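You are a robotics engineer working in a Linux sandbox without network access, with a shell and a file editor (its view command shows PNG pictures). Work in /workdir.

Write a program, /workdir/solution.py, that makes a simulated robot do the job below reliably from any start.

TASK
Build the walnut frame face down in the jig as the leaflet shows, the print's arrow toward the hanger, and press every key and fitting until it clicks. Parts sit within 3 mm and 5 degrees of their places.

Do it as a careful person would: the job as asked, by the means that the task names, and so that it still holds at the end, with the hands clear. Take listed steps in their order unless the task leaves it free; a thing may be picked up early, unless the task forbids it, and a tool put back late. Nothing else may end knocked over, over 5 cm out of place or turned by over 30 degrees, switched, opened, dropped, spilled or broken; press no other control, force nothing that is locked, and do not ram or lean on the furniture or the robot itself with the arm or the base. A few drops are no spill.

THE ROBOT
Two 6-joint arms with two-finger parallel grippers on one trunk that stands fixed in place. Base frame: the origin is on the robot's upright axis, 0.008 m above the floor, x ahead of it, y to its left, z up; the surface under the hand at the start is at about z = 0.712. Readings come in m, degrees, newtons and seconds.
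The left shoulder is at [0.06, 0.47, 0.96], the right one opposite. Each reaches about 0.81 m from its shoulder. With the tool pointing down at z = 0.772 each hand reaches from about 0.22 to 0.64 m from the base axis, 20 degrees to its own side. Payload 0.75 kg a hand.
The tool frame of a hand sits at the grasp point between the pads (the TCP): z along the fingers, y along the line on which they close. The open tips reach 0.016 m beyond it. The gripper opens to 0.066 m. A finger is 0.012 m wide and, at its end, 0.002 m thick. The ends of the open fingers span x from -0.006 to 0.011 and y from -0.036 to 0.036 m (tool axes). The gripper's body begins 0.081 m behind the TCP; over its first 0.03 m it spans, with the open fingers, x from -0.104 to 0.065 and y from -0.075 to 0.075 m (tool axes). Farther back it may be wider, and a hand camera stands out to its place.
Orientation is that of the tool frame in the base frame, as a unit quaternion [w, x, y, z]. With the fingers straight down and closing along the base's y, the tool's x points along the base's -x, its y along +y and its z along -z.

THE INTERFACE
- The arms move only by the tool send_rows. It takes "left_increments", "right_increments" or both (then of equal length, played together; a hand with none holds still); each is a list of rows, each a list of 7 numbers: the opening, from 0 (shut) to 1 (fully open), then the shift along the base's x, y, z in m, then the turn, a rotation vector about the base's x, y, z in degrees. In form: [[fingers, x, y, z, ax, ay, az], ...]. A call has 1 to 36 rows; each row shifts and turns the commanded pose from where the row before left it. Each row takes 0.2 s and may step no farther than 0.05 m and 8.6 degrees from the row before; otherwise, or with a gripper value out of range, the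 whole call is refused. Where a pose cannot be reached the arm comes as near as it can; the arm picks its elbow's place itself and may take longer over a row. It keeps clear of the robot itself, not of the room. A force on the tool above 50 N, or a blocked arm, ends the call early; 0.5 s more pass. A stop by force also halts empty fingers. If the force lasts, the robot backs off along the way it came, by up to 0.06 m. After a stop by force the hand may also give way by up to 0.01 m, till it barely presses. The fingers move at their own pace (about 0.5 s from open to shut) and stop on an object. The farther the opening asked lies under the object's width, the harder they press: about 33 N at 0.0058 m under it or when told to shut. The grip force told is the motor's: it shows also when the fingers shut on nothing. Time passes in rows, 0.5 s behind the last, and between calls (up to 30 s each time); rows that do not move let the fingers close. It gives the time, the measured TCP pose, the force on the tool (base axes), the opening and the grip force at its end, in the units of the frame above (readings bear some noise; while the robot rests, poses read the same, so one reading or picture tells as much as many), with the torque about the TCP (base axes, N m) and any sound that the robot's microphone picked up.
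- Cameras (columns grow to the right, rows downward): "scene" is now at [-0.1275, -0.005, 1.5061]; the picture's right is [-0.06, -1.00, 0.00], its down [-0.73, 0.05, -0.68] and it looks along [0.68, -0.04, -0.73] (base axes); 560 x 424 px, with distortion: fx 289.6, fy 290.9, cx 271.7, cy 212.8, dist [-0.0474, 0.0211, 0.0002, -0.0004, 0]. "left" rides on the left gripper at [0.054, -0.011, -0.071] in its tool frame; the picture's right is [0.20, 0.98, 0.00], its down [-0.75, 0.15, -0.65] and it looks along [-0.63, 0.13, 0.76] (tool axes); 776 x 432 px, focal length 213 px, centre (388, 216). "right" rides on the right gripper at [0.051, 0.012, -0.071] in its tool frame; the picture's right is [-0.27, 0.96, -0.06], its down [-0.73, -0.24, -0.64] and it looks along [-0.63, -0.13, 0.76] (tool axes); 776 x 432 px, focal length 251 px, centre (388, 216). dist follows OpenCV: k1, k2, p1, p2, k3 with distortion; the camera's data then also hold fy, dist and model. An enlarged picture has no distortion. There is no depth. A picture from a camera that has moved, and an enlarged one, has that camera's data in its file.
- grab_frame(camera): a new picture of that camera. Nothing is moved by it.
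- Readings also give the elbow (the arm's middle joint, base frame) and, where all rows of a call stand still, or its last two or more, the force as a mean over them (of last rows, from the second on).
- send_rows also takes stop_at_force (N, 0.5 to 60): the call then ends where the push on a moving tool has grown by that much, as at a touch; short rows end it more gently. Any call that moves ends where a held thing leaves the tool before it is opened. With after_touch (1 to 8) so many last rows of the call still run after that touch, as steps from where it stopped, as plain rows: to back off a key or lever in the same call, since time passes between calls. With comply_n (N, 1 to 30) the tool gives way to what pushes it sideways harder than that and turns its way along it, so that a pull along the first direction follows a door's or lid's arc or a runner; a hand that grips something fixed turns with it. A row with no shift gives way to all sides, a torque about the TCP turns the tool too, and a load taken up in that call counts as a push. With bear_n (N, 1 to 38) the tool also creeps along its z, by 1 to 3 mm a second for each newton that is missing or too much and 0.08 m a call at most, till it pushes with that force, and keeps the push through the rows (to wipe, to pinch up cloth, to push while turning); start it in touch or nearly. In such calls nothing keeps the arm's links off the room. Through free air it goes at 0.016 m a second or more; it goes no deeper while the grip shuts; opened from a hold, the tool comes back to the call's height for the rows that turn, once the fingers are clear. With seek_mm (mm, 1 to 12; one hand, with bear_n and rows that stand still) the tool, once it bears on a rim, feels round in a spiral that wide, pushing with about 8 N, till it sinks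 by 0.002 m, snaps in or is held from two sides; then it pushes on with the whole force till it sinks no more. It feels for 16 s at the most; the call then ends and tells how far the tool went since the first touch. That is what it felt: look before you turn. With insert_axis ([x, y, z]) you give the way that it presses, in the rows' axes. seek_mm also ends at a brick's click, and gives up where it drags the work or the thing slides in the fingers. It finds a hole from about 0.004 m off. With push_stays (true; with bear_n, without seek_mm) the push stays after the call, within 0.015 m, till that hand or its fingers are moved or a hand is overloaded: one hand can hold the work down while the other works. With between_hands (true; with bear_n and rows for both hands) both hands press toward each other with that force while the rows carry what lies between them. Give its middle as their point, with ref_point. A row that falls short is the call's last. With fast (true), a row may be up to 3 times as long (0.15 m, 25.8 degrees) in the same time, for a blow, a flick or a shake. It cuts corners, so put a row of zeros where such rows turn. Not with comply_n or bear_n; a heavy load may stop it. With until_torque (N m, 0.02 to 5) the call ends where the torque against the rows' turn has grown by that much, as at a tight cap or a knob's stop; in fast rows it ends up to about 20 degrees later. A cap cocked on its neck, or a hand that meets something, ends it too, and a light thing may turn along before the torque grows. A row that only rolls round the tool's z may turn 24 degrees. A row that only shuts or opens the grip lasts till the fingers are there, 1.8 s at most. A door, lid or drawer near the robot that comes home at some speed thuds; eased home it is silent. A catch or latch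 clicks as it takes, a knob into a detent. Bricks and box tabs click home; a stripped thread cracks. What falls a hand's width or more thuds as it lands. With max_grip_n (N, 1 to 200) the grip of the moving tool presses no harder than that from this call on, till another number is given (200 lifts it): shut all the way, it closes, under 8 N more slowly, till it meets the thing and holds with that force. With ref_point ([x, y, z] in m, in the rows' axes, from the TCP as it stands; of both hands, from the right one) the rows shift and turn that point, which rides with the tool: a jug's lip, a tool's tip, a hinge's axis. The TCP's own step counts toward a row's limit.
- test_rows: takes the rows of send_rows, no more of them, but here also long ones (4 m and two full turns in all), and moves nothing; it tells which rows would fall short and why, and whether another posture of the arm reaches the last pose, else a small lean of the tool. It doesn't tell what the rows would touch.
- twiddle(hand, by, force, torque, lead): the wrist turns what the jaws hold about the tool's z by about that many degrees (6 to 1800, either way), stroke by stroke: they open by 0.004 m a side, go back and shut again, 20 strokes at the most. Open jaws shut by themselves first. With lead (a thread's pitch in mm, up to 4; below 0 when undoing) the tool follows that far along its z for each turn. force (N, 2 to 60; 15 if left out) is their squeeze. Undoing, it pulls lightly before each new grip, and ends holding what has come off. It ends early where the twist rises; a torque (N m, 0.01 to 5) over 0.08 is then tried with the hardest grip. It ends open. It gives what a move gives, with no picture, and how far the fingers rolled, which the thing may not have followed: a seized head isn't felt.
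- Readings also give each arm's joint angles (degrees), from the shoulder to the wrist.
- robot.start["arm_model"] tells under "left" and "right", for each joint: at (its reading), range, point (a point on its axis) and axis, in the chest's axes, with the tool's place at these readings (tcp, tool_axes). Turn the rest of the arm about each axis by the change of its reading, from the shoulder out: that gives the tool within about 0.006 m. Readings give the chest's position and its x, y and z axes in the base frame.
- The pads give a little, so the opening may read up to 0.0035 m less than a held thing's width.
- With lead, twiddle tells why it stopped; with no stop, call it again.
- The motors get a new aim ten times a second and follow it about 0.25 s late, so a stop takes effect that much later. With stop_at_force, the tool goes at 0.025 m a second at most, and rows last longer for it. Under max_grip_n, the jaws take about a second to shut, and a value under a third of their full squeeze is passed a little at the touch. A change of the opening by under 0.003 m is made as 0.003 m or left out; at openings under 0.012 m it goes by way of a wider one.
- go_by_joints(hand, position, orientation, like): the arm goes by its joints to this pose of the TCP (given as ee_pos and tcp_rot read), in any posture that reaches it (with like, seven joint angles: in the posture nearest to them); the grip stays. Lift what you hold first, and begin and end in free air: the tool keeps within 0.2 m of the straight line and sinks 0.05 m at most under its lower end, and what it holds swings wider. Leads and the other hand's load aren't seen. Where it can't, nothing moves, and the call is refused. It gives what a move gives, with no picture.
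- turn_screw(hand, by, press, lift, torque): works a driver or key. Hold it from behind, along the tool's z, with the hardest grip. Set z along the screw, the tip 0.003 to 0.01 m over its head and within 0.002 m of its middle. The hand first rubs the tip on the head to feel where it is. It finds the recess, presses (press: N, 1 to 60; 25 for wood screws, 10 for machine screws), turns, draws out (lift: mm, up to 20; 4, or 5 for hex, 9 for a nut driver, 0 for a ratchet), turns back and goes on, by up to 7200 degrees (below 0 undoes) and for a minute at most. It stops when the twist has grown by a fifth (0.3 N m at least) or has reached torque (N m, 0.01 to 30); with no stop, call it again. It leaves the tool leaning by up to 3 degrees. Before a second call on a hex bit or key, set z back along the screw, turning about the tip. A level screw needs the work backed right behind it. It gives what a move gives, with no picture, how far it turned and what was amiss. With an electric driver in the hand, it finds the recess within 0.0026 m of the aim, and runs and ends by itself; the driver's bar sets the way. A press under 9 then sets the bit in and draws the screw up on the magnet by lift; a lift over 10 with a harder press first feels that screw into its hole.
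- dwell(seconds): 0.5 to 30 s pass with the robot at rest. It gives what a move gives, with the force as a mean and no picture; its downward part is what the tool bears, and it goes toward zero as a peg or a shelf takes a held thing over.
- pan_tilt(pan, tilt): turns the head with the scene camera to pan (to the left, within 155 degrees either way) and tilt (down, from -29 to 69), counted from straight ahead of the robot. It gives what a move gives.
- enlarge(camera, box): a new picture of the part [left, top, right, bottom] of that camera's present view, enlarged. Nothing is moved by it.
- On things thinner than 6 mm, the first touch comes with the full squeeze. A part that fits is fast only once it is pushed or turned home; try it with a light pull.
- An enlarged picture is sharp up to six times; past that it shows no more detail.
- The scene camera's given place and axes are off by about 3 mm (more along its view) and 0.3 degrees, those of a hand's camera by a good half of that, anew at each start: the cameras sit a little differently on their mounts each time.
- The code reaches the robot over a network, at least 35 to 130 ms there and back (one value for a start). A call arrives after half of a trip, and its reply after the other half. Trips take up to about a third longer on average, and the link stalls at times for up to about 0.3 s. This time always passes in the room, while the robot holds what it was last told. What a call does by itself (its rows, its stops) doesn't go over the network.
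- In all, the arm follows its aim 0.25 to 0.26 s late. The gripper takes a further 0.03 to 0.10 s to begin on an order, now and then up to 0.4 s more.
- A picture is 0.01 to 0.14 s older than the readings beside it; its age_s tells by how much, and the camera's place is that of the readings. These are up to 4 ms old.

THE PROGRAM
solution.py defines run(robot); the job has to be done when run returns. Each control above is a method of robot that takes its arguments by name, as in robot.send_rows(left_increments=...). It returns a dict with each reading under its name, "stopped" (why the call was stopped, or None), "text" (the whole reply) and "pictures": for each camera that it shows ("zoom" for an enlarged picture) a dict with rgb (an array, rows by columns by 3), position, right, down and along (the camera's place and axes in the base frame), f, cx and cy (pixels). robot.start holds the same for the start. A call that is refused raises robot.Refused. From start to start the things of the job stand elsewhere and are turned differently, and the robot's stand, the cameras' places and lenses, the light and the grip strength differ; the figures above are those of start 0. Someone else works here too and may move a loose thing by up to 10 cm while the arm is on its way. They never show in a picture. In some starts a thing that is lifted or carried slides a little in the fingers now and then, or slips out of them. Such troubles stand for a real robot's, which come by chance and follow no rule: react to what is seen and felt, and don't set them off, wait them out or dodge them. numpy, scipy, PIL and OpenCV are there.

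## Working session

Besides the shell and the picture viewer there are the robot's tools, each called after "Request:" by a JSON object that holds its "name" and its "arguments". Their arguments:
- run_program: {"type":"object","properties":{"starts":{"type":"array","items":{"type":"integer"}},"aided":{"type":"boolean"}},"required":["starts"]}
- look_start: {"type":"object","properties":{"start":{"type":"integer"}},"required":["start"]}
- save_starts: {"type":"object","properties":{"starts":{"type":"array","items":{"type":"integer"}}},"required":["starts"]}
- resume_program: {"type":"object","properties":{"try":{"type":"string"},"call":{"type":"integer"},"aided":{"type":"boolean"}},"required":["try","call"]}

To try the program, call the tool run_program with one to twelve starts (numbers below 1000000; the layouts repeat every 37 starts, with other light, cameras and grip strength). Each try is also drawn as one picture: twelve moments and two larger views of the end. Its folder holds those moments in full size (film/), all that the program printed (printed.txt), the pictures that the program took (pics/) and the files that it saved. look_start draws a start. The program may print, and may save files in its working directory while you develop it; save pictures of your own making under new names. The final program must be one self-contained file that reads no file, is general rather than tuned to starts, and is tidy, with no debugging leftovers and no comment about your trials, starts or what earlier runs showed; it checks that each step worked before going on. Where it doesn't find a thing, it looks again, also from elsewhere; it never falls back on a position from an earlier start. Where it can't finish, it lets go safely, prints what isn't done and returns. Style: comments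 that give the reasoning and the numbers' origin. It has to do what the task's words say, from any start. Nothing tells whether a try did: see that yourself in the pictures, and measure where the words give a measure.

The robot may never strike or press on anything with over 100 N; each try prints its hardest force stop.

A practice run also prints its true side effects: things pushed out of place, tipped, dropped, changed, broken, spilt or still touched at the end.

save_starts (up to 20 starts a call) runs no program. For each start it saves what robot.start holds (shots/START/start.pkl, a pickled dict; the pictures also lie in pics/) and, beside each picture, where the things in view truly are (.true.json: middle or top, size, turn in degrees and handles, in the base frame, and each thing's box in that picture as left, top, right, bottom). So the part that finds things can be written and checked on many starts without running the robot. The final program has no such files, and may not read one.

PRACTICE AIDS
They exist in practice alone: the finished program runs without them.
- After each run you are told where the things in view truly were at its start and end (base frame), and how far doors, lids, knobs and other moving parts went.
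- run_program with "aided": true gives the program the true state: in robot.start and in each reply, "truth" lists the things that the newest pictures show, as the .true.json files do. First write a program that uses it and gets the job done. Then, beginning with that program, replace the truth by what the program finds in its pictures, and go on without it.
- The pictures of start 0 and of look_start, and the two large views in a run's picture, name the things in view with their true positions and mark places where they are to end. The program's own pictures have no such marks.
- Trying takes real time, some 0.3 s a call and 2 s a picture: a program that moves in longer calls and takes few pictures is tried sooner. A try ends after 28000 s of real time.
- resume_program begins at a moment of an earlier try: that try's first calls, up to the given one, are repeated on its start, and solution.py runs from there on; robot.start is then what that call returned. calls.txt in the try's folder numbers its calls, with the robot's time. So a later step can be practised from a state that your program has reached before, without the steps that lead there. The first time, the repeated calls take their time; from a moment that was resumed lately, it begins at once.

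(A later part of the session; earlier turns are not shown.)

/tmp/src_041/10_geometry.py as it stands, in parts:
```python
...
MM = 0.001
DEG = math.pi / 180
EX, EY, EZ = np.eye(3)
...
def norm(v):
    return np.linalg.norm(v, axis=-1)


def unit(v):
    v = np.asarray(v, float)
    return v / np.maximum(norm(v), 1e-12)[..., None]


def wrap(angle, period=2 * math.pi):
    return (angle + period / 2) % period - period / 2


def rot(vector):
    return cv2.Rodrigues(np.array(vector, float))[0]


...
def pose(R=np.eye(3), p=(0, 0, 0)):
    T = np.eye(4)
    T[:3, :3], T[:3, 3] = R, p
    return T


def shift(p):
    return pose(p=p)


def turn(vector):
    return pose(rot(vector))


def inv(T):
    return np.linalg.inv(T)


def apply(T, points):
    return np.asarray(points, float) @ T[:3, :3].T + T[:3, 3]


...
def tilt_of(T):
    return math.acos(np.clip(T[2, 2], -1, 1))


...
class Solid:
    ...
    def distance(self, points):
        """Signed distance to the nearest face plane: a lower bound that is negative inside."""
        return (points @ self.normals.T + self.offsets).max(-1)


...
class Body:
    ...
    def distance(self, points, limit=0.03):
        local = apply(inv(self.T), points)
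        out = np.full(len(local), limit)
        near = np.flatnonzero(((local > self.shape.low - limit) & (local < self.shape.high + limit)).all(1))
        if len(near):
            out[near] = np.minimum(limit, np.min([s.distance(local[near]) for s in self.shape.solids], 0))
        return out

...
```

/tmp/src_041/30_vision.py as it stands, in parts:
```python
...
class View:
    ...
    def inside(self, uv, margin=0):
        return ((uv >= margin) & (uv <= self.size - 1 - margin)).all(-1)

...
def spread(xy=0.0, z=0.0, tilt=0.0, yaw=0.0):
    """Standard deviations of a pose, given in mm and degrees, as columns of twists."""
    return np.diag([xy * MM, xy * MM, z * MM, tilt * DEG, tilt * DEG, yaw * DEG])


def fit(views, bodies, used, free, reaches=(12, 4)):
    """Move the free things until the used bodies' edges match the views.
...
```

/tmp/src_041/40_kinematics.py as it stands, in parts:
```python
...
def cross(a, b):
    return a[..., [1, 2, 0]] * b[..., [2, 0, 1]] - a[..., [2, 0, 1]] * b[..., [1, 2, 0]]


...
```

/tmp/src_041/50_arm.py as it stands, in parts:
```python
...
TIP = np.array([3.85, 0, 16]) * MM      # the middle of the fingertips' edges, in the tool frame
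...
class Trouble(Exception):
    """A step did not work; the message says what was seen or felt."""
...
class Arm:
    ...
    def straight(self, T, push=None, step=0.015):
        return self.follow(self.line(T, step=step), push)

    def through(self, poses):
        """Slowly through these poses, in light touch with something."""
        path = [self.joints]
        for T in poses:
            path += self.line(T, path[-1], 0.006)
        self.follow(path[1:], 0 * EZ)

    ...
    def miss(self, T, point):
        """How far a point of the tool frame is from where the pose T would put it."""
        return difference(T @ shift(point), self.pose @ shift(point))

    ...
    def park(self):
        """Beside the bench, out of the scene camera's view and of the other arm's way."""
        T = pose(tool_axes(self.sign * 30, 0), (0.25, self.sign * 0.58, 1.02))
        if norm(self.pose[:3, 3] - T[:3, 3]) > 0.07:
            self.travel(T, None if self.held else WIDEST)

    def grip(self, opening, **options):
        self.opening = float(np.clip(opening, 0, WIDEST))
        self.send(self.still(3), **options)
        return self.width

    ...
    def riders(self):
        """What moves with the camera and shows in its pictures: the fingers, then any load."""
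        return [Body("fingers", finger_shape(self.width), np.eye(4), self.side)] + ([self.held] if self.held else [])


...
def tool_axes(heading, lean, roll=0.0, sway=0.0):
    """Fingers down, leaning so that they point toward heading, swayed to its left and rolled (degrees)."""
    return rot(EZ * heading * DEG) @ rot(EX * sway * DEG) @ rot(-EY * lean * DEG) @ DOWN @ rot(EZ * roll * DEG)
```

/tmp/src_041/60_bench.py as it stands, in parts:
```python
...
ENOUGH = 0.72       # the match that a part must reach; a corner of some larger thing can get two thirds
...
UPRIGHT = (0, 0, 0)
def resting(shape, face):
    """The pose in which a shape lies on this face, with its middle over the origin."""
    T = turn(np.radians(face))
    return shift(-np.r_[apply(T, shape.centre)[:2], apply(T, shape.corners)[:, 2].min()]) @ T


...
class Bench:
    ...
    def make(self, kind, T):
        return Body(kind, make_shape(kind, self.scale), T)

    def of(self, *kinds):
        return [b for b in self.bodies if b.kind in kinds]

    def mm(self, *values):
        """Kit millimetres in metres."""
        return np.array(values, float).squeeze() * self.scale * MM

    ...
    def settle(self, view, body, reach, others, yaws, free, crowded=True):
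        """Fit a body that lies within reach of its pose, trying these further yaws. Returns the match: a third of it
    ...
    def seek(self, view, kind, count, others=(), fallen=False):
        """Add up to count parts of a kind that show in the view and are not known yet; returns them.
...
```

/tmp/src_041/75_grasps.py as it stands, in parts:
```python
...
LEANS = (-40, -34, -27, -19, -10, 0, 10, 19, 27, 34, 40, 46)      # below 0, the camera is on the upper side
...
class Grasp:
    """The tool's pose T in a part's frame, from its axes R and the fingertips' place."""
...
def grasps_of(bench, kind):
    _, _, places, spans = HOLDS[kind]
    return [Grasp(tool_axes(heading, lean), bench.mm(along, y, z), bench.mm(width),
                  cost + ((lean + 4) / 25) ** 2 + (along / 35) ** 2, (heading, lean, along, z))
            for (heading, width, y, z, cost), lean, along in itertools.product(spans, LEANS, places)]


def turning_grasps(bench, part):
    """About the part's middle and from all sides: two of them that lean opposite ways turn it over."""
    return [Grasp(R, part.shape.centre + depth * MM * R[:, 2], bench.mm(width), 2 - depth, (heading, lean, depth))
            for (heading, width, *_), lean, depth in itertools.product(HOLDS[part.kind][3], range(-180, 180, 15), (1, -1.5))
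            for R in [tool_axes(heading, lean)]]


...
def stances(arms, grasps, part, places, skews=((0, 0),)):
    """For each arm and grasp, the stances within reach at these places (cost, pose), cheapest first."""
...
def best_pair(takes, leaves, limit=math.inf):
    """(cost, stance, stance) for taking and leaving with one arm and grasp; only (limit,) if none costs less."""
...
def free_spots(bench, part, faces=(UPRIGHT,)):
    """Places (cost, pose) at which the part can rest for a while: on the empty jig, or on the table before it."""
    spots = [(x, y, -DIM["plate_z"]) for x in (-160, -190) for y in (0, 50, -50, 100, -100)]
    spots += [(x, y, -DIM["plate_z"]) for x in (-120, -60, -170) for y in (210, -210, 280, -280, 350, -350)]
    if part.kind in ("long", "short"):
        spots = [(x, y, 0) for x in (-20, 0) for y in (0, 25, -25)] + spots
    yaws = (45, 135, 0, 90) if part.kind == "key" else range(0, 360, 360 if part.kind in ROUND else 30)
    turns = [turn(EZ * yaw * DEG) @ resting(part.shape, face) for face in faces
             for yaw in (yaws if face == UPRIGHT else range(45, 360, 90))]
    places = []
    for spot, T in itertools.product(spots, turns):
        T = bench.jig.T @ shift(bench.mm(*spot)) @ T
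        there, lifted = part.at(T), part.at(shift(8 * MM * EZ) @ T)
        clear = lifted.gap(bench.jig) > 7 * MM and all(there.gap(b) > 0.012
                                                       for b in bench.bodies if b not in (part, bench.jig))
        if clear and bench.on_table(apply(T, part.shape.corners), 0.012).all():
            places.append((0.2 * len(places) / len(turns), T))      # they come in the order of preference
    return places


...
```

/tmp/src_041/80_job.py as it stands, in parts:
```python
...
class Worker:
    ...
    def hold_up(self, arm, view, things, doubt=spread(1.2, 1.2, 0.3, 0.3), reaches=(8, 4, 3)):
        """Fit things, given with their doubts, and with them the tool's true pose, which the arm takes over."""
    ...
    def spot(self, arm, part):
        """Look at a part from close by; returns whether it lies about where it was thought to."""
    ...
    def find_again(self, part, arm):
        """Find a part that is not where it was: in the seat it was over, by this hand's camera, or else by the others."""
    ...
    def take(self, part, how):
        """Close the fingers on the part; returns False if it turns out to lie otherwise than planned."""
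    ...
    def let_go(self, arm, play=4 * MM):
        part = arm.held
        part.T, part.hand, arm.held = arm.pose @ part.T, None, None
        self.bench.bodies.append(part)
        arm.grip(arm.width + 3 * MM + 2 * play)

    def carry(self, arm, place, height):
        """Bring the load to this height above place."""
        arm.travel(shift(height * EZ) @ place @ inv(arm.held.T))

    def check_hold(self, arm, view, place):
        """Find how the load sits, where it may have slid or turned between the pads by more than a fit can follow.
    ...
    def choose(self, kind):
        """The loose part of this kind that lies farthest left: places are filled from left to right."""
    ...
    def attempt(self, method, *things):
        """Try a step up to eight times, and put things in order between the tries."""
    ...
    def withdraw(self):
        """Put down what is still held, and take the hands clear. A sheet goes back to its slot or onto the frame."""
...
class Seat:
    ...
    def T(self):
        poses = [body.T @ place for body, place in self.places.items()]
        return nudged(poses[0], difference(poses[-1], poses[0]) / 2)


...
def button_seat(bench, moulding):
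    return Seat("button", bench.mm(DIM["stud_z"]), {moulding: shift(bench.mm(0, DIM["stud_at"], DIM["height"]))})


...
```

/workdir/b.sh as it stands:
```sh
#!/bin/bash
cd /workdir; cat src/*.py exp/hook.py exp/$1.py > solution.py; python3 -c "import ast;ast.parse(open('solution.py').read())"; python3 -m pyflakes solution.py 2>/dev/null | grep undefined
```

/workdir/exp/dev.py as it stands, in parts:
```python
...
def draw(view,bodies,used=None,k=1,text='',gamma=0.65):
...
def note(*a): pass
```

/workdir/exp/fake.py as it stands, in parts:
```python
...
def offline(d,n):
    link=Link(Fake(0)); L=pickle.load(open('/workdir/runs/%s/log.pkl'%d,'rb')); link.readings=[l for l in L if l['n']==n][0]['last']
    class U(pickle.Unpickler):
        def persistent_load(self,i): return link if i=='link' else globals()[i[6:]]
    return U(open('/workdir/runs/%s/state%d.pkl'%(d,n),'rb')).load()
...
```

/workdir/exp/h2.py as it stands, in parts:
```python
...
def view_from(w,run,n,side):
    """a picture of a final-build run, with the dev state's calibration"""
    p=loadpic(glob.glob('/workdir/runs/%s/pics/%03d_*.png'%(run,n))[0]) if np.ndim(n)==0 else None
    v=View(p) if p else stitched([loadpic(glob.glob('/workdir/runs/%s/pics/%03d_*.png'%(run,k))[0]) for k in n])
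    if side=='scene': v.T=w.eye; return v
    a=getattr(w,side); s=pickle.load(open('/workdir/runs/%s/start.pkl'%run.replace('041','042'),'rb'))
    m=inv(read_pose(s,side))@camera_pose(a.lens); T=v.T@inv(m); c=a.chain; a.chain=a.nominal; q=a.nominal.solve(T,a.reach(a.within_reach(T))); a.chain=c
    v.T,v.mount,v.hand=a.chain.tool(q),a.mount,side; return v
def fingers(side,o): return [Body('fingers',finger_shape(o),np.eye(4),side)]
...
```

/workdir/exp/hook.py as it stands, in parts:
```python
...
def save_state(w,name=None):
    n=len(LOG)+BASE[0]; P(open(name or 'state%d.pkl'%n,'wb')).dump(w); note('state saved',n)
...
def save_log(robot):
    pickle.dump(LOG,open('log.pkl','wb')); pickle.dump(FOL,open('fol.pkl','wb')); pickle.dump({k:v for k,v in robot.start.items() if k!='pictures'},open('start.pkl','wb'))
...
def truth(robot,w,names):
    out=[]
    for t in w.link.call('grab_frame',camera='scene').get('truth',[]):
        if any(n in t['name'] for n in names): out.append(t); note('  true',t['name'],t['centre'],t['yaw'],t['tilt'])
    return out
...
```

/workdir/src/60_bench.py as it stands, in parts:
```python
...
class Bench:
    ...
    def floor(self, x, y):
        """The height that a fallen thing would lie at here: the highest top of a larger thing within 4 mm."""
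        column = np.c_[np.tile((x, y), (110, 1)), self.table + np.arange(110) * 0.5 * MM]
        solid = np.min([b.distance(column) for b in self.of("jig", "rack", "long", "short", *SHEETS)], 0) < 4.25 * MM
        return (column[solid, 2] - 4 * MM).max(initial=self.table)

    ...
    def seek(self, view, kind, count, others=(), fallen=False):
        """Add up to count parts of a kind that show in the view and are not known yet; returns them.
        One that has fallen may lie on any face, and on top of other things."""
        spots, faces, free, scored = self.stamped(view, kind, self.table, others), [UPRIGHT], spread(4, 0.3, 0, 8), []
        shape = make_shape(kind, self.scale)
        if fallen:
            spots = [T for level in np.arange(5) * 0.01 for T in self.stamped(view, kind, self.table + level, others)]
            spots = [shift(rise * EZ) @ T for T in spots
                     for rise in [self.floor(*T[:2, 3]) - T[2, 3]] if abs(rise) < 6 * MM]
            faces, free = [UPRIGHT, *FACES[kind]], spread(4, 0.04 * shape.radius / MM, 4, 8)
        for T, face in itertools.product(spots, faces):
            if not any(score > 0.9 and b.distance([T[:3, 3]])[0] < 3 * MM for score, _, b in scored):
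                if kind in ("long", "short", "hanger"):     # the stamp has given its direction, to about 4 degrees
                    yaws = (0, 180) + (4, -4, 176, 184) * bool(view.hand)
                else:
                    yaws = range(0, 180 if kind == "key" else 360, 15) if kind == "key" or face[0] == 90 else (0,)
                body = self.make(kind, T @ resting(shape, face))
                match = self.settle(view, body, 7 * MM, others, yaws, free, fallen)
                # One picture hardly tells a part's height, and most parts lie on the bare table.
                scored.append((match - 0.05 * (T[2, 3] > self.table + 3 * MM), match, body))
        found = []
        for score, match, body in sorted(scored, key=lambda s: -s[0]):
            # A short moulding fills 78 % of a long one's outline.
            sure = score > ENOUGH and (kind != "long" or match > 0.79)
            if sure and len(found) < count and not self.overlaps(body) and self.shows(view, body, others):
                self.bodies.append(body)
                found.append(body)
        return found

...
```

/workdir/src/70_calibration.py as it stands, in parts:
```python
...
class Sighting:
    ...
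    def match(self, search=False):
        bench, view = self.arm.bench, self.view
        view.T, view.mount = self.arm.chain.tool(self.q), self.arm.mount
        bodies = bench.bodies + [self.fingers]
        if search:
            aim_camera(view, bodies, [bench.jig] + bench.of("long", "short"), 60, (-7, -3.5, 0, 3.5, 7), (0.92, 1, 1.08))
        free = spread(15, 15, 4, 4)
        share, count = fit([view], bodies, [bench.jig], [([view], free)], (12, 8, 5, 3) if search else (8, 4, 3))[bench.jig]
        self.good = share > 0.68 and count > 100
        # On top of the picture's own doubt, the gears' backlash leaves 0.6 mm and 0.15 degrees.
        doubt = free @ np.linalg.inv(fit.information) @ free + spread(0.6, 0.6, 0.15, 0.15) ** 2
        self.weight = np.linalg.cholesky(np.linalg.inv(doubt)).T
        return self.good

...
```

```bash
cd /workdir && sed -i 's/of("jig", "rack", "long", "short"/of("jig", "rack", *MOULDINGS/; s/of("long", "short")/of(*MOULDINGS)/; s/in ("long", "short", "hanger")/in (*MOULDINGS, "hanger")/; s/in ("long", "short")/in MOULDINGS/' src/*.py && sed -i 's/\bMOULDING\b/ACROSS/g' src/75_grasps.py && ./rep <<'EOF'
@@@ 75
            [(h, *span) for h in (0, 180)
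===
          [(h, *span) for h in (0, 180)
@@@ 10
        self.kind, self.shape, self.T, self.hand = kind, shape, T, hand
===
        self.kind, self.shape, self.T, self.hand = kind, shape, T, hand

    fallen = False      # then it may lie on any face, or lean on something
@@@ 60
ROUND = ("button", "buffer")
===
MOULDINGS, ROUND = ("long", "short"), ("button", "buffer")
@@@ 60
(180, 0, 0)), "long": (), "short": ()}
===
(180, 0, 0)),
         **dict.fromkeys(MOULDINGS, ((90, 0, 0), (-90, 0, 0), (-116, 0, 0), (155, 0, 0)))}
@@@ 60
                body = self.make(kind, T @ resting(shape, face))
===
                body = self.make(kind, T @ resting(shape, face))
                body.fallen = fallen
@@@ 75
(yaws if face == UPRIGHT else range(45, 360, 90))]
===
(yaws if face == UPRIGHT or part.kind in MOULDINGS else range(45, 360, 90))]
@@@ 75
def next_leg(arms, part, places):
===
def roll_of(moulding):
    return math.atan2(moulding.T[2, 1], moulding.T[2, 2])


def righting_leg(arms, part):
    """No finger can get under a moulding, so one that has fallen over is set down on an edge, rolled some 12 degrees
    past its balance, and tips onto the next face."""
    bench, quarters = arms[0].bench, round(roll_of(part) / (90 * DEG)) % 4
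    # On its outer wall, its back or its inner side: its width there, the fingertips' y and z, and that roll.
    width, y, z, roll = {1: (24, 15, 12, 36), 2: (30, 15, 8, 123), 3: (24, 10, 12, -40)}[quarters]
    grasps = [Grasp(rot(-EX * quarters * 90 * DEG) @ tool_axes(heading, lean), bench.mm(along, y, z), bench.mm(width),
                    (lean / 25) ** 2 + (along / 35) ** 2)
              for heading, lean, along in itertools.product((0, 180), LEANS, (20, -20, 40, -40))]       # beside the stud
    spots = [(cost + drop, shift(drop * MM * EZ) @ T) for cost, T in free_spots(bench, part, [(roll, 0, 0)])
             for drop in (0, 4, 8)]
    return best_pair(stances(arms, grasps, part, [(0, part.T)]), stances(arms, grasps, part, spots))


def next_leg(arms, part, places):
@@@ 75
    grasps = usual + turning_grasps(bench, part) * tipped
===
    if tipped and part.kind in MOULDINGS:
        return *righting_leg(arms, part), False
    grasps = usual + turning_grasps(bench, part) * tipped
@@@ 80
        large = part.kind in MOULDINGS
...
            return False
        self.hold_up(arm, view, {part: spread(3, 0, 0, 3)})
===
        view = arm.look() if part.kind in MOULDINGS else arm.look(part.middle, part.shape.radius + 0.012)
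        before, middle, yaws = part.T, part.middle, (0, 20, -20) if part.kind == "key" else (0,)
        tries = [(self.bench.settle(view, part, 8 * MM, arm.riders(), yaws, spread(4, 0, 0, 8)), part.T)]
        if part.fallen and tries[0][0] < 0.9:       # a moulding may have rolled over, and a small part may lean
            turns = [before[:3, 0] * roll for roll in range(0, 360, 30)]
            if part.kind not in MOULDINGS:
                turns = [0 * EZ] + [rot(EZ * way * DEG) @ EX * 30 for way in range(0, 360, 45)]
            for vector in turns:
                part.T = shift(middle) @ turn(vector * DEG) @ shift(-middle) @ before
                match = self.bench.settle(view, part, 8 * MM, arm.riders(), yaws, spread(4, 3, 10, 8))
                tries.append((match - 0.05, part.T))        # more freedom always fits a little better
        match, part.T = max(tries, key=lambda t: t[0])
        note("  spot", np.round([t[0] for t in tries], 2), round(tilt_of(part.T) / DEG))
        if match < ENOUGH - 0.04:
            part.T = before
            return False
        self.hold_up(arm, view, {part: spread(3, 0, 0, 3)})
@@@ 80
        part.T, part.hand = found[0].T, None
===
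        part.T, part.hand, part.fallen = found[0].T, None, True
@@@ 80
        if part.kind in ROUND and part.T[2, 2] * how.place[2, 2] > 0.8:
            part.T[:3, :3] = how.place[:3, :3]
===
        if part.kind in ROUND and part.T[:3, 2] @ how.place[:3, 2] > 0.9:       # its spin does not matter
            part.T[:3, :3] = rot(cross(how.place[:3, 2], part.T[:3, 2])) @ how.place[:3, :3]
@@@ 80
            up, across = unit(inside[:3, 2] * (1, 0, 1)), how.grasp.T[:3, 1]
            R = np.c_[cross(EY, up), EY, up] @ np.c_[cross(across, EZ), across, EZ].T
===
            across = how.grasp.T[:3, 1]
            axis = EX if abs(across[2]) > 0.5 else EZ       # one that lies along the pads
            seen = unit(inside[:3, :3] @ axis * (1, 0, 1))
            R = np.c_[cross(EY, seen), EY, seen] @ np.c_[cross(across, axis), across, axis].T
@@@ 80
    def set_down(self, arm, place):
...
        part.T = shift((part.T - place)[:3, 3] * (1, 1, 0)) @ place
===
    def set_down(self, arm, place, on_anything=False):
        part = arm.held
        self.carry(arm, place, 0.015)
        steady = self.check_hold(arm, arm.look(), place)
        arm.straight(place @ inv(part.T), -2 * EZ, 0.008)
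        high = arm.miss(place @ inv(part.T), TIP)[2] < -9 * MM
        if high and not on_anything:
            raise Trouble(f"something lies where the {part.kind} was to be set down")
        self.let_go(arm)
        part.T, part.fallen = shift((part.T - place)[:3, 3] * (1, 1, 0)) @ place, part.fallen or high or not steady
        if part.kind in MOULDINGS and abs(arm.pose[2, 1]) > 0.7:
            # It is being righted, and tips over its lowest edge as the finger is drawn out from under it.
            edge = part.shape.corners[apply(part.T, part.shape.corners)[:, 2].argmin()]
            part.T = part.T @ shift(edge) @ turn(-EX * wrap(roll_of(part), 90 * DEG)) @ shift(-edge)
            on_jig = self.bench.jig.distance([part.middle * (1, 1, 0) + EZ * self.bench.table])[0] < MM
            part.T[2, 3] += (self.bench.jig.T[2, 3] if on_jig else self.bench.table) - apply(part.T, edge)[2]
            arm.through([arm.pose @ shift(-0.03 * EZ)])
@@@ 80
            self.set_down(arm, how.place if how else self.source)
===
            self.set_down(arm, how.place if how else self.source, on_anything=True)
@@@ 80
                if 0.01 < norm(old.middle - new.middle) < 0.12:
===
                if (0.025 if old.fallen else 0.01) < norm(old.middle - new.middle) < 0.12:
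EOF
cat > exp/h3.py <<'EOF'
from h2 import *
import dev
dev.note=print; dev.snap=lambda *a:None
w=offline('042_start173',532); B=w.bench; R='041_start173'; ims=[]
part=max(B.of('button'),key=lambda b:b.middle[1])
for n,side,look in ((568,'left',[551,552,553,554]),(589,'left',[573,574,575,576]),(591,'left',[573,574,575,576]),(643,'left',[596,597,598,599]),(707,'left',[596,597,598,599])):
    a=getattr(w,side); B.bodies.remove(part); v=view_from(w,R,look,'left'); fit([v],B.bodies+fingers('left',.03),[B.jig],[([v],spread(1.2,1.2,.3,.3))],(8,4,3))
    t=time.time(); f=B.seek(v,'button',1,fingers('left',.03),True); print('found',[(b.middle/MM,tilt_of(b.T)/DEG) for b in f],time.time()-t)
    if not f: B.bodies.append(part)
    else: part=f[0]
    v=view_from(w,R,n,side); a.look=lambda *x:v; a.riders=lambda:fingers(side,.054); t=time.time()
    print(n,w.spot(a,part),part.middle/MM,part.T[:3,2],time.time()-t); ims.append(cv2.resize(draw(v,B.bodies,[part]),None,fx=.6,fy=.6))
    leg=next_leg(w.arms,part,[(0,button_seat(B,w.frame[1]).T@shift(5*MM*EZ))]); print(leg[0],leg[1].arm.side,leg[1].grasp.label,leg[1].T[2,:3],leg[3])
cv2.imwrite('/workdir/v/m.png',np.vstack([np.hstack(ims[:2]),np.hstack(ims[3:])]))
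EOF
cd exp; python3 h3.py
```

```text
found [(array([438.53, 113.35, 777.03]), 90.16893212197743)] 12.4666907787323
  spot [0.66 0.74 0.76 0.76 0.76 0.75 0.61 0.55 0.63 0.74] 72
  bore button 1.19
568 True [439.12 112.95 775.26] [-0.69  0.65  0.31] 0.9487390518188477
4.696114773900968 left (0, 19, 0, 5) [ 0.79 -0.01 -0.61] True
found [(array([438.88, 112.8 , 777.39]), 89.16106619706507)] 11.19308876991272
  spot [0.69 0.72 0.6  0.62 0.64 0.69 0.72 0.71 0.71 0.72] 78
  bore button 1.19
589 True [439.82 112.2  776.41] [-0.84  0.5  -0.21] 0.9046905040740967
8.001089587627726 left (0, 46, 0, 5) [ 0.83 -0.01 -0.56] True
found [(array([438.88, 112.8 , 777.39]), 89.16106619706507)] 10.742911338806152
  spot [0.65 0.61 0.56 0.67 0.65 0.59 0.6  0.63 0.59 0.57] 119
591 False [438.88 112.8  777.39] [ 0.83 -0.56  0.01] 0.8324475288391113
15.578793371108024 left (0, 90, 1) [-0.01  0.02 -1.  ] False
found [(array([438.91, 112.71, 777.45]), 87.64086563301055)] 10.445841789245605
  spot [0.54 0.49 0.51 0.52 0.51 0.5  0.55 0.61 0.58 0.53] 59
643 False [438.91 112.71 777.45] [ 0.83 -0.56  0.04] 0.916562557220459
15.580623311617506 left (0, 90, 1) [-0.04  0.03 -1.  ] False
found [(array([438.91, 112.71, 777.45]), 87.64086563301055)] 10.765685558319092
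  spot [0.62 0.74 0.77 0.77 0.78 0.76 0.55 0.8  0.5  0.63] 27
  bore button 1.18
707 True [440.53 112.23 776.79] [ 0.37 -0.28  0.89] 0.8788957595825195
2.4401319280391265 left (0, 19, 0, 5) [ 0.14 -0.04 -0.99] True
```

View /workdir/v/m.png

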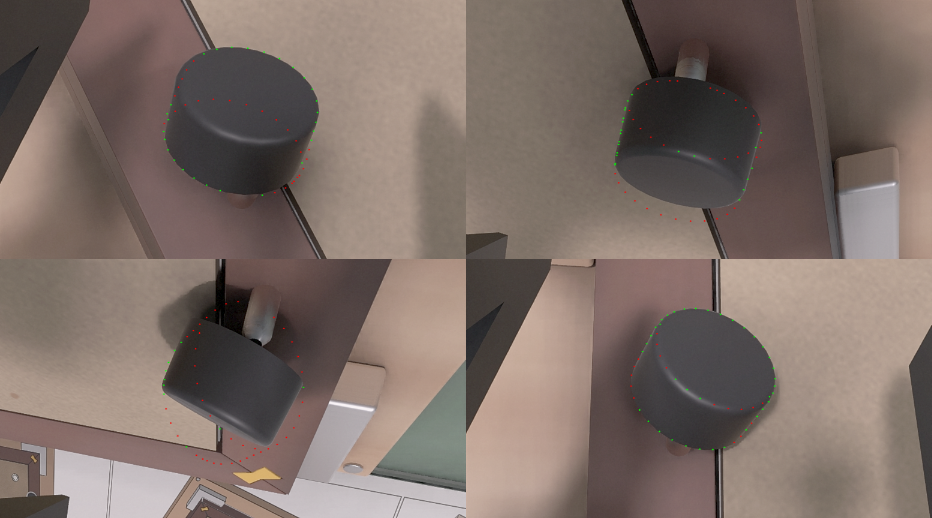

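```bash
cd /workdir && ./rep <<'EOF'
@@@ 80
                turns = [0 * EZ] + [rot(EZ * way * DEG) @ EX * 30 for way in range(0, 360, 45)]
===
                turns = [0 * EZ] + [rot(EZ * way * DEG) @ EX * lean for way in range(0, 360, 30) for lean in (30, 60, 90)]
@@@ 80
        if fits or (part.kind == "key" and 4 * MM < width < 0.018):     # a key that has caught by its corners is moved on
===
        if not 4 * MM < width < max(0.018, how.grasp.width + 6 * MM):
            arm.grip(max(width, how.span) + 2 * how.play)
        else:       # also one that is caught by its corners: that will be set down again
EOF
sed -n '/        width = arm.grip(0)$/,/return True/p' src/80_job.py | head -22; cd exp; python3 h3.py | cut -c1-220
```

```text
        width = arm.grip(0)
        fits = -4 * MM < width - how.grasp.width < 2 * MM
        if not 4 * MM < width < max(0.018, how.grasp.width + 6 * MM):
            arm.grip(max(width, how.span) + 2 * how.play)
        else:       # also one that is caught by its corners: that will be set down again
            # The fingers have centred and squared the part between them.
            inside, pinch = inv(arm.pose) @ part.T, apply(how.grasp.T, TIP)
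            across = how.grasp.T[:3, 1]
            axis = EX if abs(across[2]) > 0.5 else EZ       # one that lies along the pads
            seen = unit(inside[:3, :3] @ axis * (1, 0, 1))
            R = np.c_[cross(EY, seen), EY, seen] @ np.c_[cross(across, axis), across, axis].T
            self.bench.bodies.remove(part)
            part.T, part.hand, arm.held = pose(R, apply(inside, pinch) * (1, 0, 1) - R @ pinch), arm.side, part
            self.source = arm.pose @ part.T
        if not fits:
            raise Trouble(f"the fingers closed to {width / MM:.0f} mm on the {part.kind}")
        return True
        width = arm.grip(0)
        note("  pinch", width / MM, arm.reading("finger_force"))
        # A sheet is 3 mm thick, but a leaning pinch stays wider while the slot holds it.
        if not 0.4 * MM < width < 9 * MM:
            arm.grip(0.03)
found [(array([438.53, 113.35, 777.03]), 90.16893212197743)] 12.917611122131348
  spot [0.66 0.74 0.76 0.7  0.71 0.75 0.71 0.75 0.77 0.73 0.74 0.76 0.73 0.76 0.76 0.75 0.74 0.74 0.75 0.74 0.61 0.74 0.69 0.56 0.87 0.7  0.56 0.87 0.77 0.63 0.85 0.78 0.72 0.57 0.58 0.75 0.76 0.77] 153
  bore button 1.13
568 True [439.91 112.64 775.86] [ 0.37 -0.26  0.89] 3.4823737144470215
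2.351333191944461 left (0, 19, 0, 5) [ 0.14 -0.02 -0.99] True
found [(array([438.88, 112.8 , 777.39]), 89.16106619706507)] 11.293346881866455
  spot [0.69 0.72 0.6  0.61 0.64 0.63 0.66 0.64 0.65 0.61 0.65 0.64 0.69 0.62 0.64 0.62 0.7  0.73 0.71 0.71 0.72 0.71 0.52 0.72 0.84 0.6  0.71 0.84 0.66 0.71 0.82 0.66 0.71 0.7  0.53 0.73 0.7  0.72] 26
589 True [440.35 111.78 776.48] [ 0.35 -0.26  0.9 ] 3.400822401046753
2.169723971451785 left (0, 19, 0, 5) [ 0.12 -0.01 -0.99] True
found [(array([438.88, 112.8 , 777.39]), 89.16106619706507)] 11.41947603225708
  spot [0.65 0.61 0.56 0.6  0.55 0.63 0.49 0.61 0.63 0.61 0.63 0.65 0.56 0.55 0.56 0.64 0.61 0.54 0.62 0.61 0.6  0.63 0.56 0.61 0.66 0.51 0.66 0.73 0.66 0.59 0.61 0.51 0.6  0.61 0.56 0.61 0.63 0.61] 27
591 True [441.62 111.39 775.82] [ 0.37 -0.27  0.89] 3.288285970687866
2.5739499682840155 left (0, 19, 0, 5) [ 0.14  0.05 -0.99] True
found [(array([438.91, 112.71, 777.45]), 87.64086563301055)] 10.844259023666382
  spot [0.54 0.49 0.51 0.51 0.49 0.52 0.56 0.57 0.54 0.53 0.54 0.51 0.51 0.47 0.53 0.53 0.51 0.52 0.49 0.52 0.55 0.63 0.61 0.63 0.63 0.49 0.61 0.67 0.65 0.58 0.56 0.56 0.55 0.55 0.49 0.51 0.51 0.5 ] 27
643 False [438.91 112.71 777.45] [ 0.83 -0.56  0.04] 3.67267107963562
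15.580623311617506 left (0, 90, 1) [-0.04  0.03 -1.  ] False
found [(array([438.91, 112.71, 777.45]), 87.64086563301055)] 10.603853702545166
  spot [0.62 0.74 0.77 0.78 0.72 0.76 0.75 0.76 0.77 0.71 0.75 0.78 0.71 0.77 0.76 0.78 0.67 0.73 0.75 0.78 0.55 0.52 0.64 0.56 0.82 0.64 0.59 0.82 0.74 0.5  0.82 0.66 0.54 0.5  0.52 0.76 0.77 0.74] 28
  bore button 1.08
707 True [440.6  112.24 776.65] [ 0.36 -0.29  0.89] 3.231698989868164
2.508094448625579 left (0, 19, 0, 5) [ 0.15  0.04 -0.99] True
```

View /workdir/v/m.png

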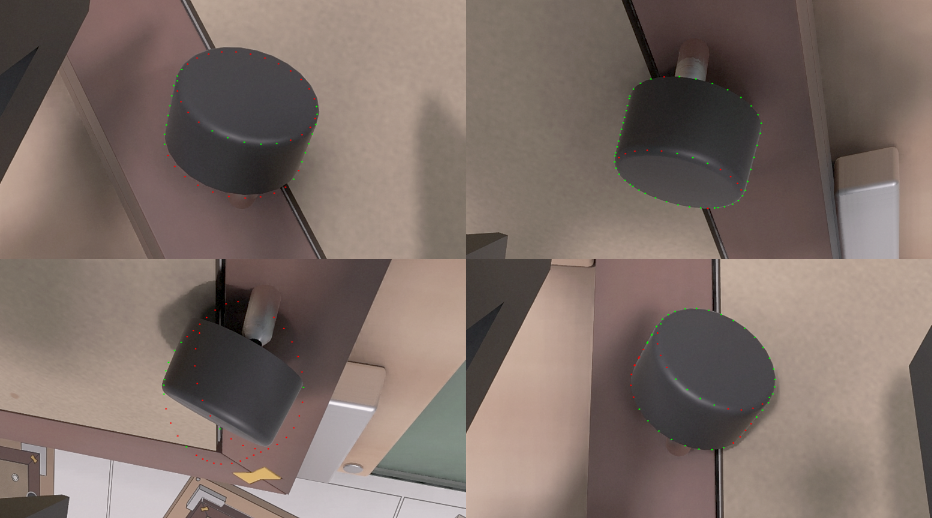

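```bash
cd /workdir && ./rep <<'EOF'
@@@ 80
        tries = [(self.bench.settle(view, part, 8 * MM, arm.riders(), yaws, spread(4, 0, 0, 8)), part.T)]
...
round(tilt_of(part.T) / DEG))
===
        match = self.bench.settle(view, part, 8 * MM, arm.riders(), yaws, spread(4, 0, 0, 8))
        note("  spot", part.kind, round(match, 2))
        if part.fallen and match < 0.9:     # a moulding may have rolled over, and a small part may lean on something
            plain, tries = (match, part.T), []
            if part.kind in MOULDINGS:
                turns = [before[:3, 0] * roll for roll in range(0, 360, 30)]
            else:
                turns = [0 * EZ] + [rot(EZ * way * DEG) @ EX * lean for way in range(0, 360, 30) for lean in (30, 60, 90)]
            for vector in turns:
                part.T = shift(middle) @ turn(vector * DEG) @ shift(-middle) @ before
                tries.append((self.bench.settle(view, part, 8 * MM, arm.riders(), yaws, spread(4, 3, 10, 8)), part.T))
            best = max(tries, key=lambda t: t[0])
            match, part.T = best if best[0] > match + 0.05 else plain       # more freedom always fits a little better
            note("  spot again", round(best[0], 2), round(tilt_of(best[1]) / DEG), round(tilt_of(before) / DEG))
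EOF
cat > exp/e21.py <<'EOF'
def tip(w,part,roll):
    B=w.bench; q=round(roll_of(part)/(90*DEG))%4
    G=grasps_of(B,part.kind) if q==0 else [Grasp(rot(-EX*90*DEG)@tool_axes(h,l),B.mm(a,15,12),B.mm(24),(l/25)**2) for h,l,a in itertools.product((0,180),LEANS,(20,-20))]
    S=[(c+d,shift(d*MM*EZ)@T) for c,T in free_spots(B,part,[(roll,0,0)]) for d in (4,8,12,16)]
    p=best_pair(stances(w.arms,G,part,[(0,part.T)]),stances(w.arms,G,part,S))
    if p[1:] and w.take(part,p[1]):
        w.set_down(p[1].arm,p[2].place,True); p[1].arm.park(); w.find_again(part,p[1].arm)
    note('TIPPED',part.kind,roll,p[0],round(roll_of(part)/DEG)); truth(None,w,[part.kind+' m'])
_rl=righting_leg
def righting_leg(arms,part):
    t=time.time(); p=_rl(arms,part); note('RIGHTING',round(roll_of(part)/DEG),p[0],p[1:] and (p[1].arm.side,p[2].place[:3,3]/MM,p[2].cramp),round(time.time()-t)); return p
def go(robot):
    w=Worker(robot); k=int(robot.start['pictures']['scene']['rgb'].sum())
    try:
        w.attempt(w.prepare); save_state(w)
        for i,side in enumerate((0,2,3,1)):
            part=w.choose('short' if side%2 else 'long')
            for roll in [(59,),(-59.5,),(59,148)][(k+i)%3]: w.attempt(tip,w,part,roll)
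            save_state(w); w.attempt(w.lay_moulding,side); save_log(robot)
        note('ALL DONE')
    finally: w.withdraw()
EOF
./b.sh e21
```

```text
(no output)
```

Request:
{"name": "run_program", "arguments": {"starts": [194,195,196,197], "aided": true}}

```text
start 194: the program ran to its end; ended at 955 s after 400 calls; force stops 0; side effects: none; picture: runs/043_start194/film.png
truly, at the start (base frame, m): long moulding middle [0.494, 0.093, 0.729], turned 166.0 degrees; short moulding middle [0.402, 0.264, 0.729], turned -5.0 degrees; long moulding middle [0.505, 0.183, 0.729], turned -14.0 degrees; short moulding middle [0.535, 0.369, 0.729], turned 28.0 degrees; acrylic pane middle [0.567, -0.383, 0.781], turned -83.0 degrees; window mount middle [0.604, -0.378, 0.781], turned -83.0 degrees; red pickup print middle [0.642, -0.374, 0.781], turned -83.0 degrees; studded backing board middle [0.676, -0.369, 0.781], turned -83.0 degrees; dovetail key middle [0.346, -0.126, 0.72], turned -41.0 degrees; retaining button middle [0.476, -0.242, 0.719], turned -77.0 degrees; dovetail key middle [0.323, 0.044, 0.72], turned 150.0 degrees; retaining button middle [0.31, 0.096, 0.719], turned -120.0 degrees; dovetail key middle [0.588, -0.247, 0.72], turned 48.0 degrees; retaining button middle [0.516, -0.489, 0.719], turned 1.0 degrees; dovetail key middle [0.442, -0.473, 0.72], turned -111.0 degrees; retaining button middle [0.509, -0.297, 0.719], turned -103.0 degrees
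truly, at the end (base frame, m): long moulding middle [0.46, -0.094, 0.745], turned -83.0 degrees; short moulding middle [0.519, 0.006, 0.745], turned -173.0 degrees; long moulding middle [0.599, -0.077, 0.745], turned 97.0 degrees; short moulding middle [0.541, -0.177, 0.745], turned 7.0 degrees; acrylic pane middle [0.567, -0.383, 0.781], turned -83.0 degrees; window mount middle [0.604, -0.378, 0.781], turned -83.0 degrees; red pickup print middle [0.642, -0.374, 0.781], turned -83.0 degrees; studded backing board middle [0.676, -0.369, 0.781], turned -83.0 degrees; retaining button middle [0.476, -0.242, 0.719], turned -77.0 degrees; dovetail key middle [0.323, 0.044, 0.72], turned 150.0 degrees; retaining button middle [0.31, 0.096, 0.719], turned -120.0 degrees; dovetail key middle [0.588, -0.247, 0.72], turned 48.0 degrees; retaining button middle [0.516, -0.489, 0.719], turned 1.0 degrees; dovetail key middle [0.442, -0.473, 0.72], turned -111.0 degrees; retaining button middle [0.509, -0.297, 0.719], turned -103.0 degrees; sawtooth hanger middle [0.299, 0.365, 0.719], turned 176.0 degrees
truly, parts that move: mailer right front ear turns from 90 (shut) to 0 (open) degrees: -0 at the start, -0 to -0 on the way, -0 at the end; mailer right inner wall turns from 90 (shut) to 0 (open) degrees: -0 at the start, -0 to -0 on the way, -0 at the end

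start 195: the program ran to its end; ended at 1155 s after 470 calls; force stops 0; side effects: none; picture: runs/043_start195/film.png
truly, at the start (base frame, m): long moulding middle [0.647, 0.283, 0.737], turned -172.0 degrees; short moulding middle [0.412, 0.389, 0.737], turned -4.0 degrees; long moulding middle [0.461, 0.249, 0.737], turned -3.0 degrees; short moulding middle [0.365, 0.171, 0.737], turned 149.0 degrees; acrylic pane middle [0.45, -0.355, 0.789], turned -91.0 degrees; window mount middle [0.487, -0.356, 0.789], turned -91.0 degrees; red pickup print middle [0.525, -0.357, 0.789], turned -91.0 degrees; studded backing board middle [0.559, -0.358, 0.789], turned -91.0 degrees; dovetail key middle [0.277, -0.234, 0.728], turned -113.0 degrees; retaining button middle [0.366, -0.417, 0.727], turned 97.0 degrees; dovetail key middle [0.285, 0.044, 0.728], turned -6.0 degrees; retaining button middle [0.38, -0.359, 0.727], turned -59.0 degrees; dovetail key middle [0.572, 0.171, 0.728], turned 86.0 degrees; retaining button middle [0.301, -0.372, 0.727], turned 45.0 degrees; dovetail key middle [0.308, -0.49, 0.728], turned -19.0 degrees; retaining button middle [0.373, -0.231, 0.727], turned -151.0 degrees
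truly, at the end (base frame, m): long moulding middle [0.525, -0.056, 0.753], turned 89.0 degrees; short moulding middle [0.412, 0.389, 0.737], turned -4.0 degrees; long moulding middle [0.42, -0.019, 0.749], turned 57.0 degrees; short moulding middle [0.365, 0.171, 0.737], turned 149.0 degrees; acrylic pane middle [0.45, -0.355, 0.789], turned -91.0 degrees; window mount middle [0.487, -0.356, 0.789], turned -91.0 degrees; red pickup print middle [0.525, -0.357, 0.789], turned -91.0 degrees; studded backing board middle [0.559, -0.358, 0.789], turned -91.0 degrees; retaining button middle [0.366, -0.417, 0.727], turned 97.0 degrees; dovetail key middle [0.285, 0.044, 0.728], turned -6.0 degrees; retaining button middle [0.38, -0.359, 0.727], turned -59.0 degrees; dovetail key middle [0.572, 0.171, 0.728], turned 86.0 degrees; retaining button middle [0.301, -0.372, 0.727], turned 45.0 degrees; dovetail key middle [0.308, -0.49, 0.728], turned -19.0 degrees; retaining button middle [0.373, -0.231, 0.727], turned -151.0 degrees; sawtooth hanger middle [0.248, 0.311, 0.727], turned 28.0 degrees
<run_path>.Trouble: no hand can bring the long to its place

start 196: the program ran to its end; ended at 1030 s after 396 calls; force stops 0; side effects: none; picture: runs/043_start196/film.png
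truly, at the start (base frame, m): long moulding middle [0.667, 0.384, 0.732], turned -150.0 degrees; short moulding middle [0.467, 0.372, 0.732], turned 12.0 degrees; long moulding middle [0.459, 0.292, 0.732], turned 14.0 degrees; short moulding middle [0.479, 0.215, 0.732], turned -3.0 degrees; acrylic pane middle [0.455, -0.268, 0.784], turned -91.0 degrees; window mount middle [0.493, -0.269, 0.784], turned -91.0 degrees; red pickup print middle [0.531, -0.27, 0.784], turned -91.0 degrees; studded backing board middle [0.565, -0.27, 0.784], turned -91.0 degrees; dovetail key middle [0.389, -0.165, 0.723], turned 103.0 degrees; retaining button middle [0.33, -0.074, 0.722], turned 95.0 degrees; dovetail key middle [0.277, 0.011, 0.723], turned -30.0 degrees; retaining button middle [0.542, -0.135, 0.722], turned -19.0 degrees; dovetail key middle [0.305, -0.163, 0.723], turned -44.0 degrees; retaining button middle [0.316, 0.173, 0.722], turned 58.0 degrees; dovetail key middle [0.419, -0.128, 0.723], turned -138.0 degrees; retaining button middle [0.323, -0.116, 0.722], turned -103.0 degrees
truly, at the end (base frame, m): long moulding middle [0.531, 0.03, 0.749], turned 89.0 degrees; short moulding middle [0.459, -0.061, 0.749], turned -2.0 degrees; long moulding middle [0.391, 0.034, 0.749], turned -91.0 degrees; short moulding middle [0.463, 0.125, 0.749], turned 178.0 degrees; acrylic pane middle [0.455, -0.268, 0.784], turned -91.0 degrees; window mount middle [0.493, -0.269, 0.784], turned -91.0 degrees; red pickup print middle [0.531, -0.27, 0.784], turned -91.0 degrees; studded backing board middle [0.565, -0.27, 0.784], turned -91.0 degrees; retaining button middle [0.33, -0.074, 0.722], turned 95.0 degrees; dovetail key middle [0.277, 0.011, 0.723],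 turned -30.0 degrees; retaining button middle [0.542, -0.135, 0.722], turned -19.0 degrees; dovetail key middle [0.305, -0.163, 0.723], turned -44.0 degrees; retaining button middle [0.316, 0.173, 0.722], turned 58.0 degrees; dovetail key middle [0.419, -0.128, 0.723], turned -138.0 degrees; retaining button middle [0.323, -0.116, 0.722], turned -103.0 degrees; sawtooth hanger middle [0.324, 0.069, 0.722], turned -1.0 degrees

start 197: the program ran to its end; ended at 981 s after 413 calls; force stops 0; side effects: none; picture: runs/043_start197/film.png
truly, at the start (base frame, m): long moulding middle [0.432, 0.052, 0.733], turned -5.0 degrees; short moulding middle [0.548, 0.183, 0.733], turned -9.0 degrees; long moulding middle [0.527, 0.115, 0.733], turned 175.0 degrees; short moulding middle [0.608, 0.351, 0.733], turned 161.0 degrees; acrylic pane middle [0.421, -0.405, 0.785], turned -97.0 degrees; window mount middle [0.458, -0.41, 0.785], turned -97.0 degrees; red pickup print middle [0.495, -0.414, 0.785], turned -97.0 degrees; studded backing board middle [0.529, -0.418, 0.785], turned -97.0 degrees; retaining button middle [0.297, -0.482, 0.723], turned 127.0 degrees; dovetail key middle [0.297, 0.053, 0.724], turned -140.0 degrees; retaining button middle [0.26, -0.419, 0.723], turned -151.0 degrees; retaining button middle [0.355, -0.245, 0.723], turned -162.0 degrees; dovetail key middle [0.619, -0.549, 0.724], turned -89.0 degrees; retaining button middle [0.352, 0.327, 0.723], turned 27.0 degrees; sawtooth hanger middle [0.347, -0.346, 0.723], turned 116.0 degrees; wall buffer middle [0.342, 0.001, 0.724], turned -144.0 degrees
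truly, at the end (base frame, m): long moulding middle [0.386, -0.099, 0.749], turned -97.0 degrees; short moulding middle [0.466, -0.015, 0.749], turned 173.0 degrees; long moulding middle [0.524, -0.116, 0.749], turned 83.0 degrees; short moulding middle [0.443, -0.199, 0.749], turned -7.0 degrees; acrylic pane middle [0.421, -0.405, 0.785], turned -97.0 degrees; window mount middle [0.458, -0.41, 0.785], turned -97.0 degrees; red pickup print middle [0.495, -0.414, 0.785], turned -97.0 degrees; studded backing board middle [0.529, -0.418, 0.785], turned -97.0 degrees; retaining button middle [0.297, -0.482, 0.723], turned 127.0 degrees; dovetail key middle [0.297, 0.053, 0.724], turned -140.0 degrees; retaining button middle [0.26, -0.419, 0.723], turned -151.0 degrees; dovetail key middle [0.296, -0.326, 0.724], turned -2.0 degrees; retaining button middle [0.355, -0.245, 0.723], turned -162.0 degrees; retaining button middle [0.352, 0.327, 0.723], turned 27.0 degrees; sawtooth hanger middle [0.347, -0.346, 0.723], turned 116.0 degrees; wall buffer middle [0.342, 0.001, 0.724], turned -144.0 degrees
```

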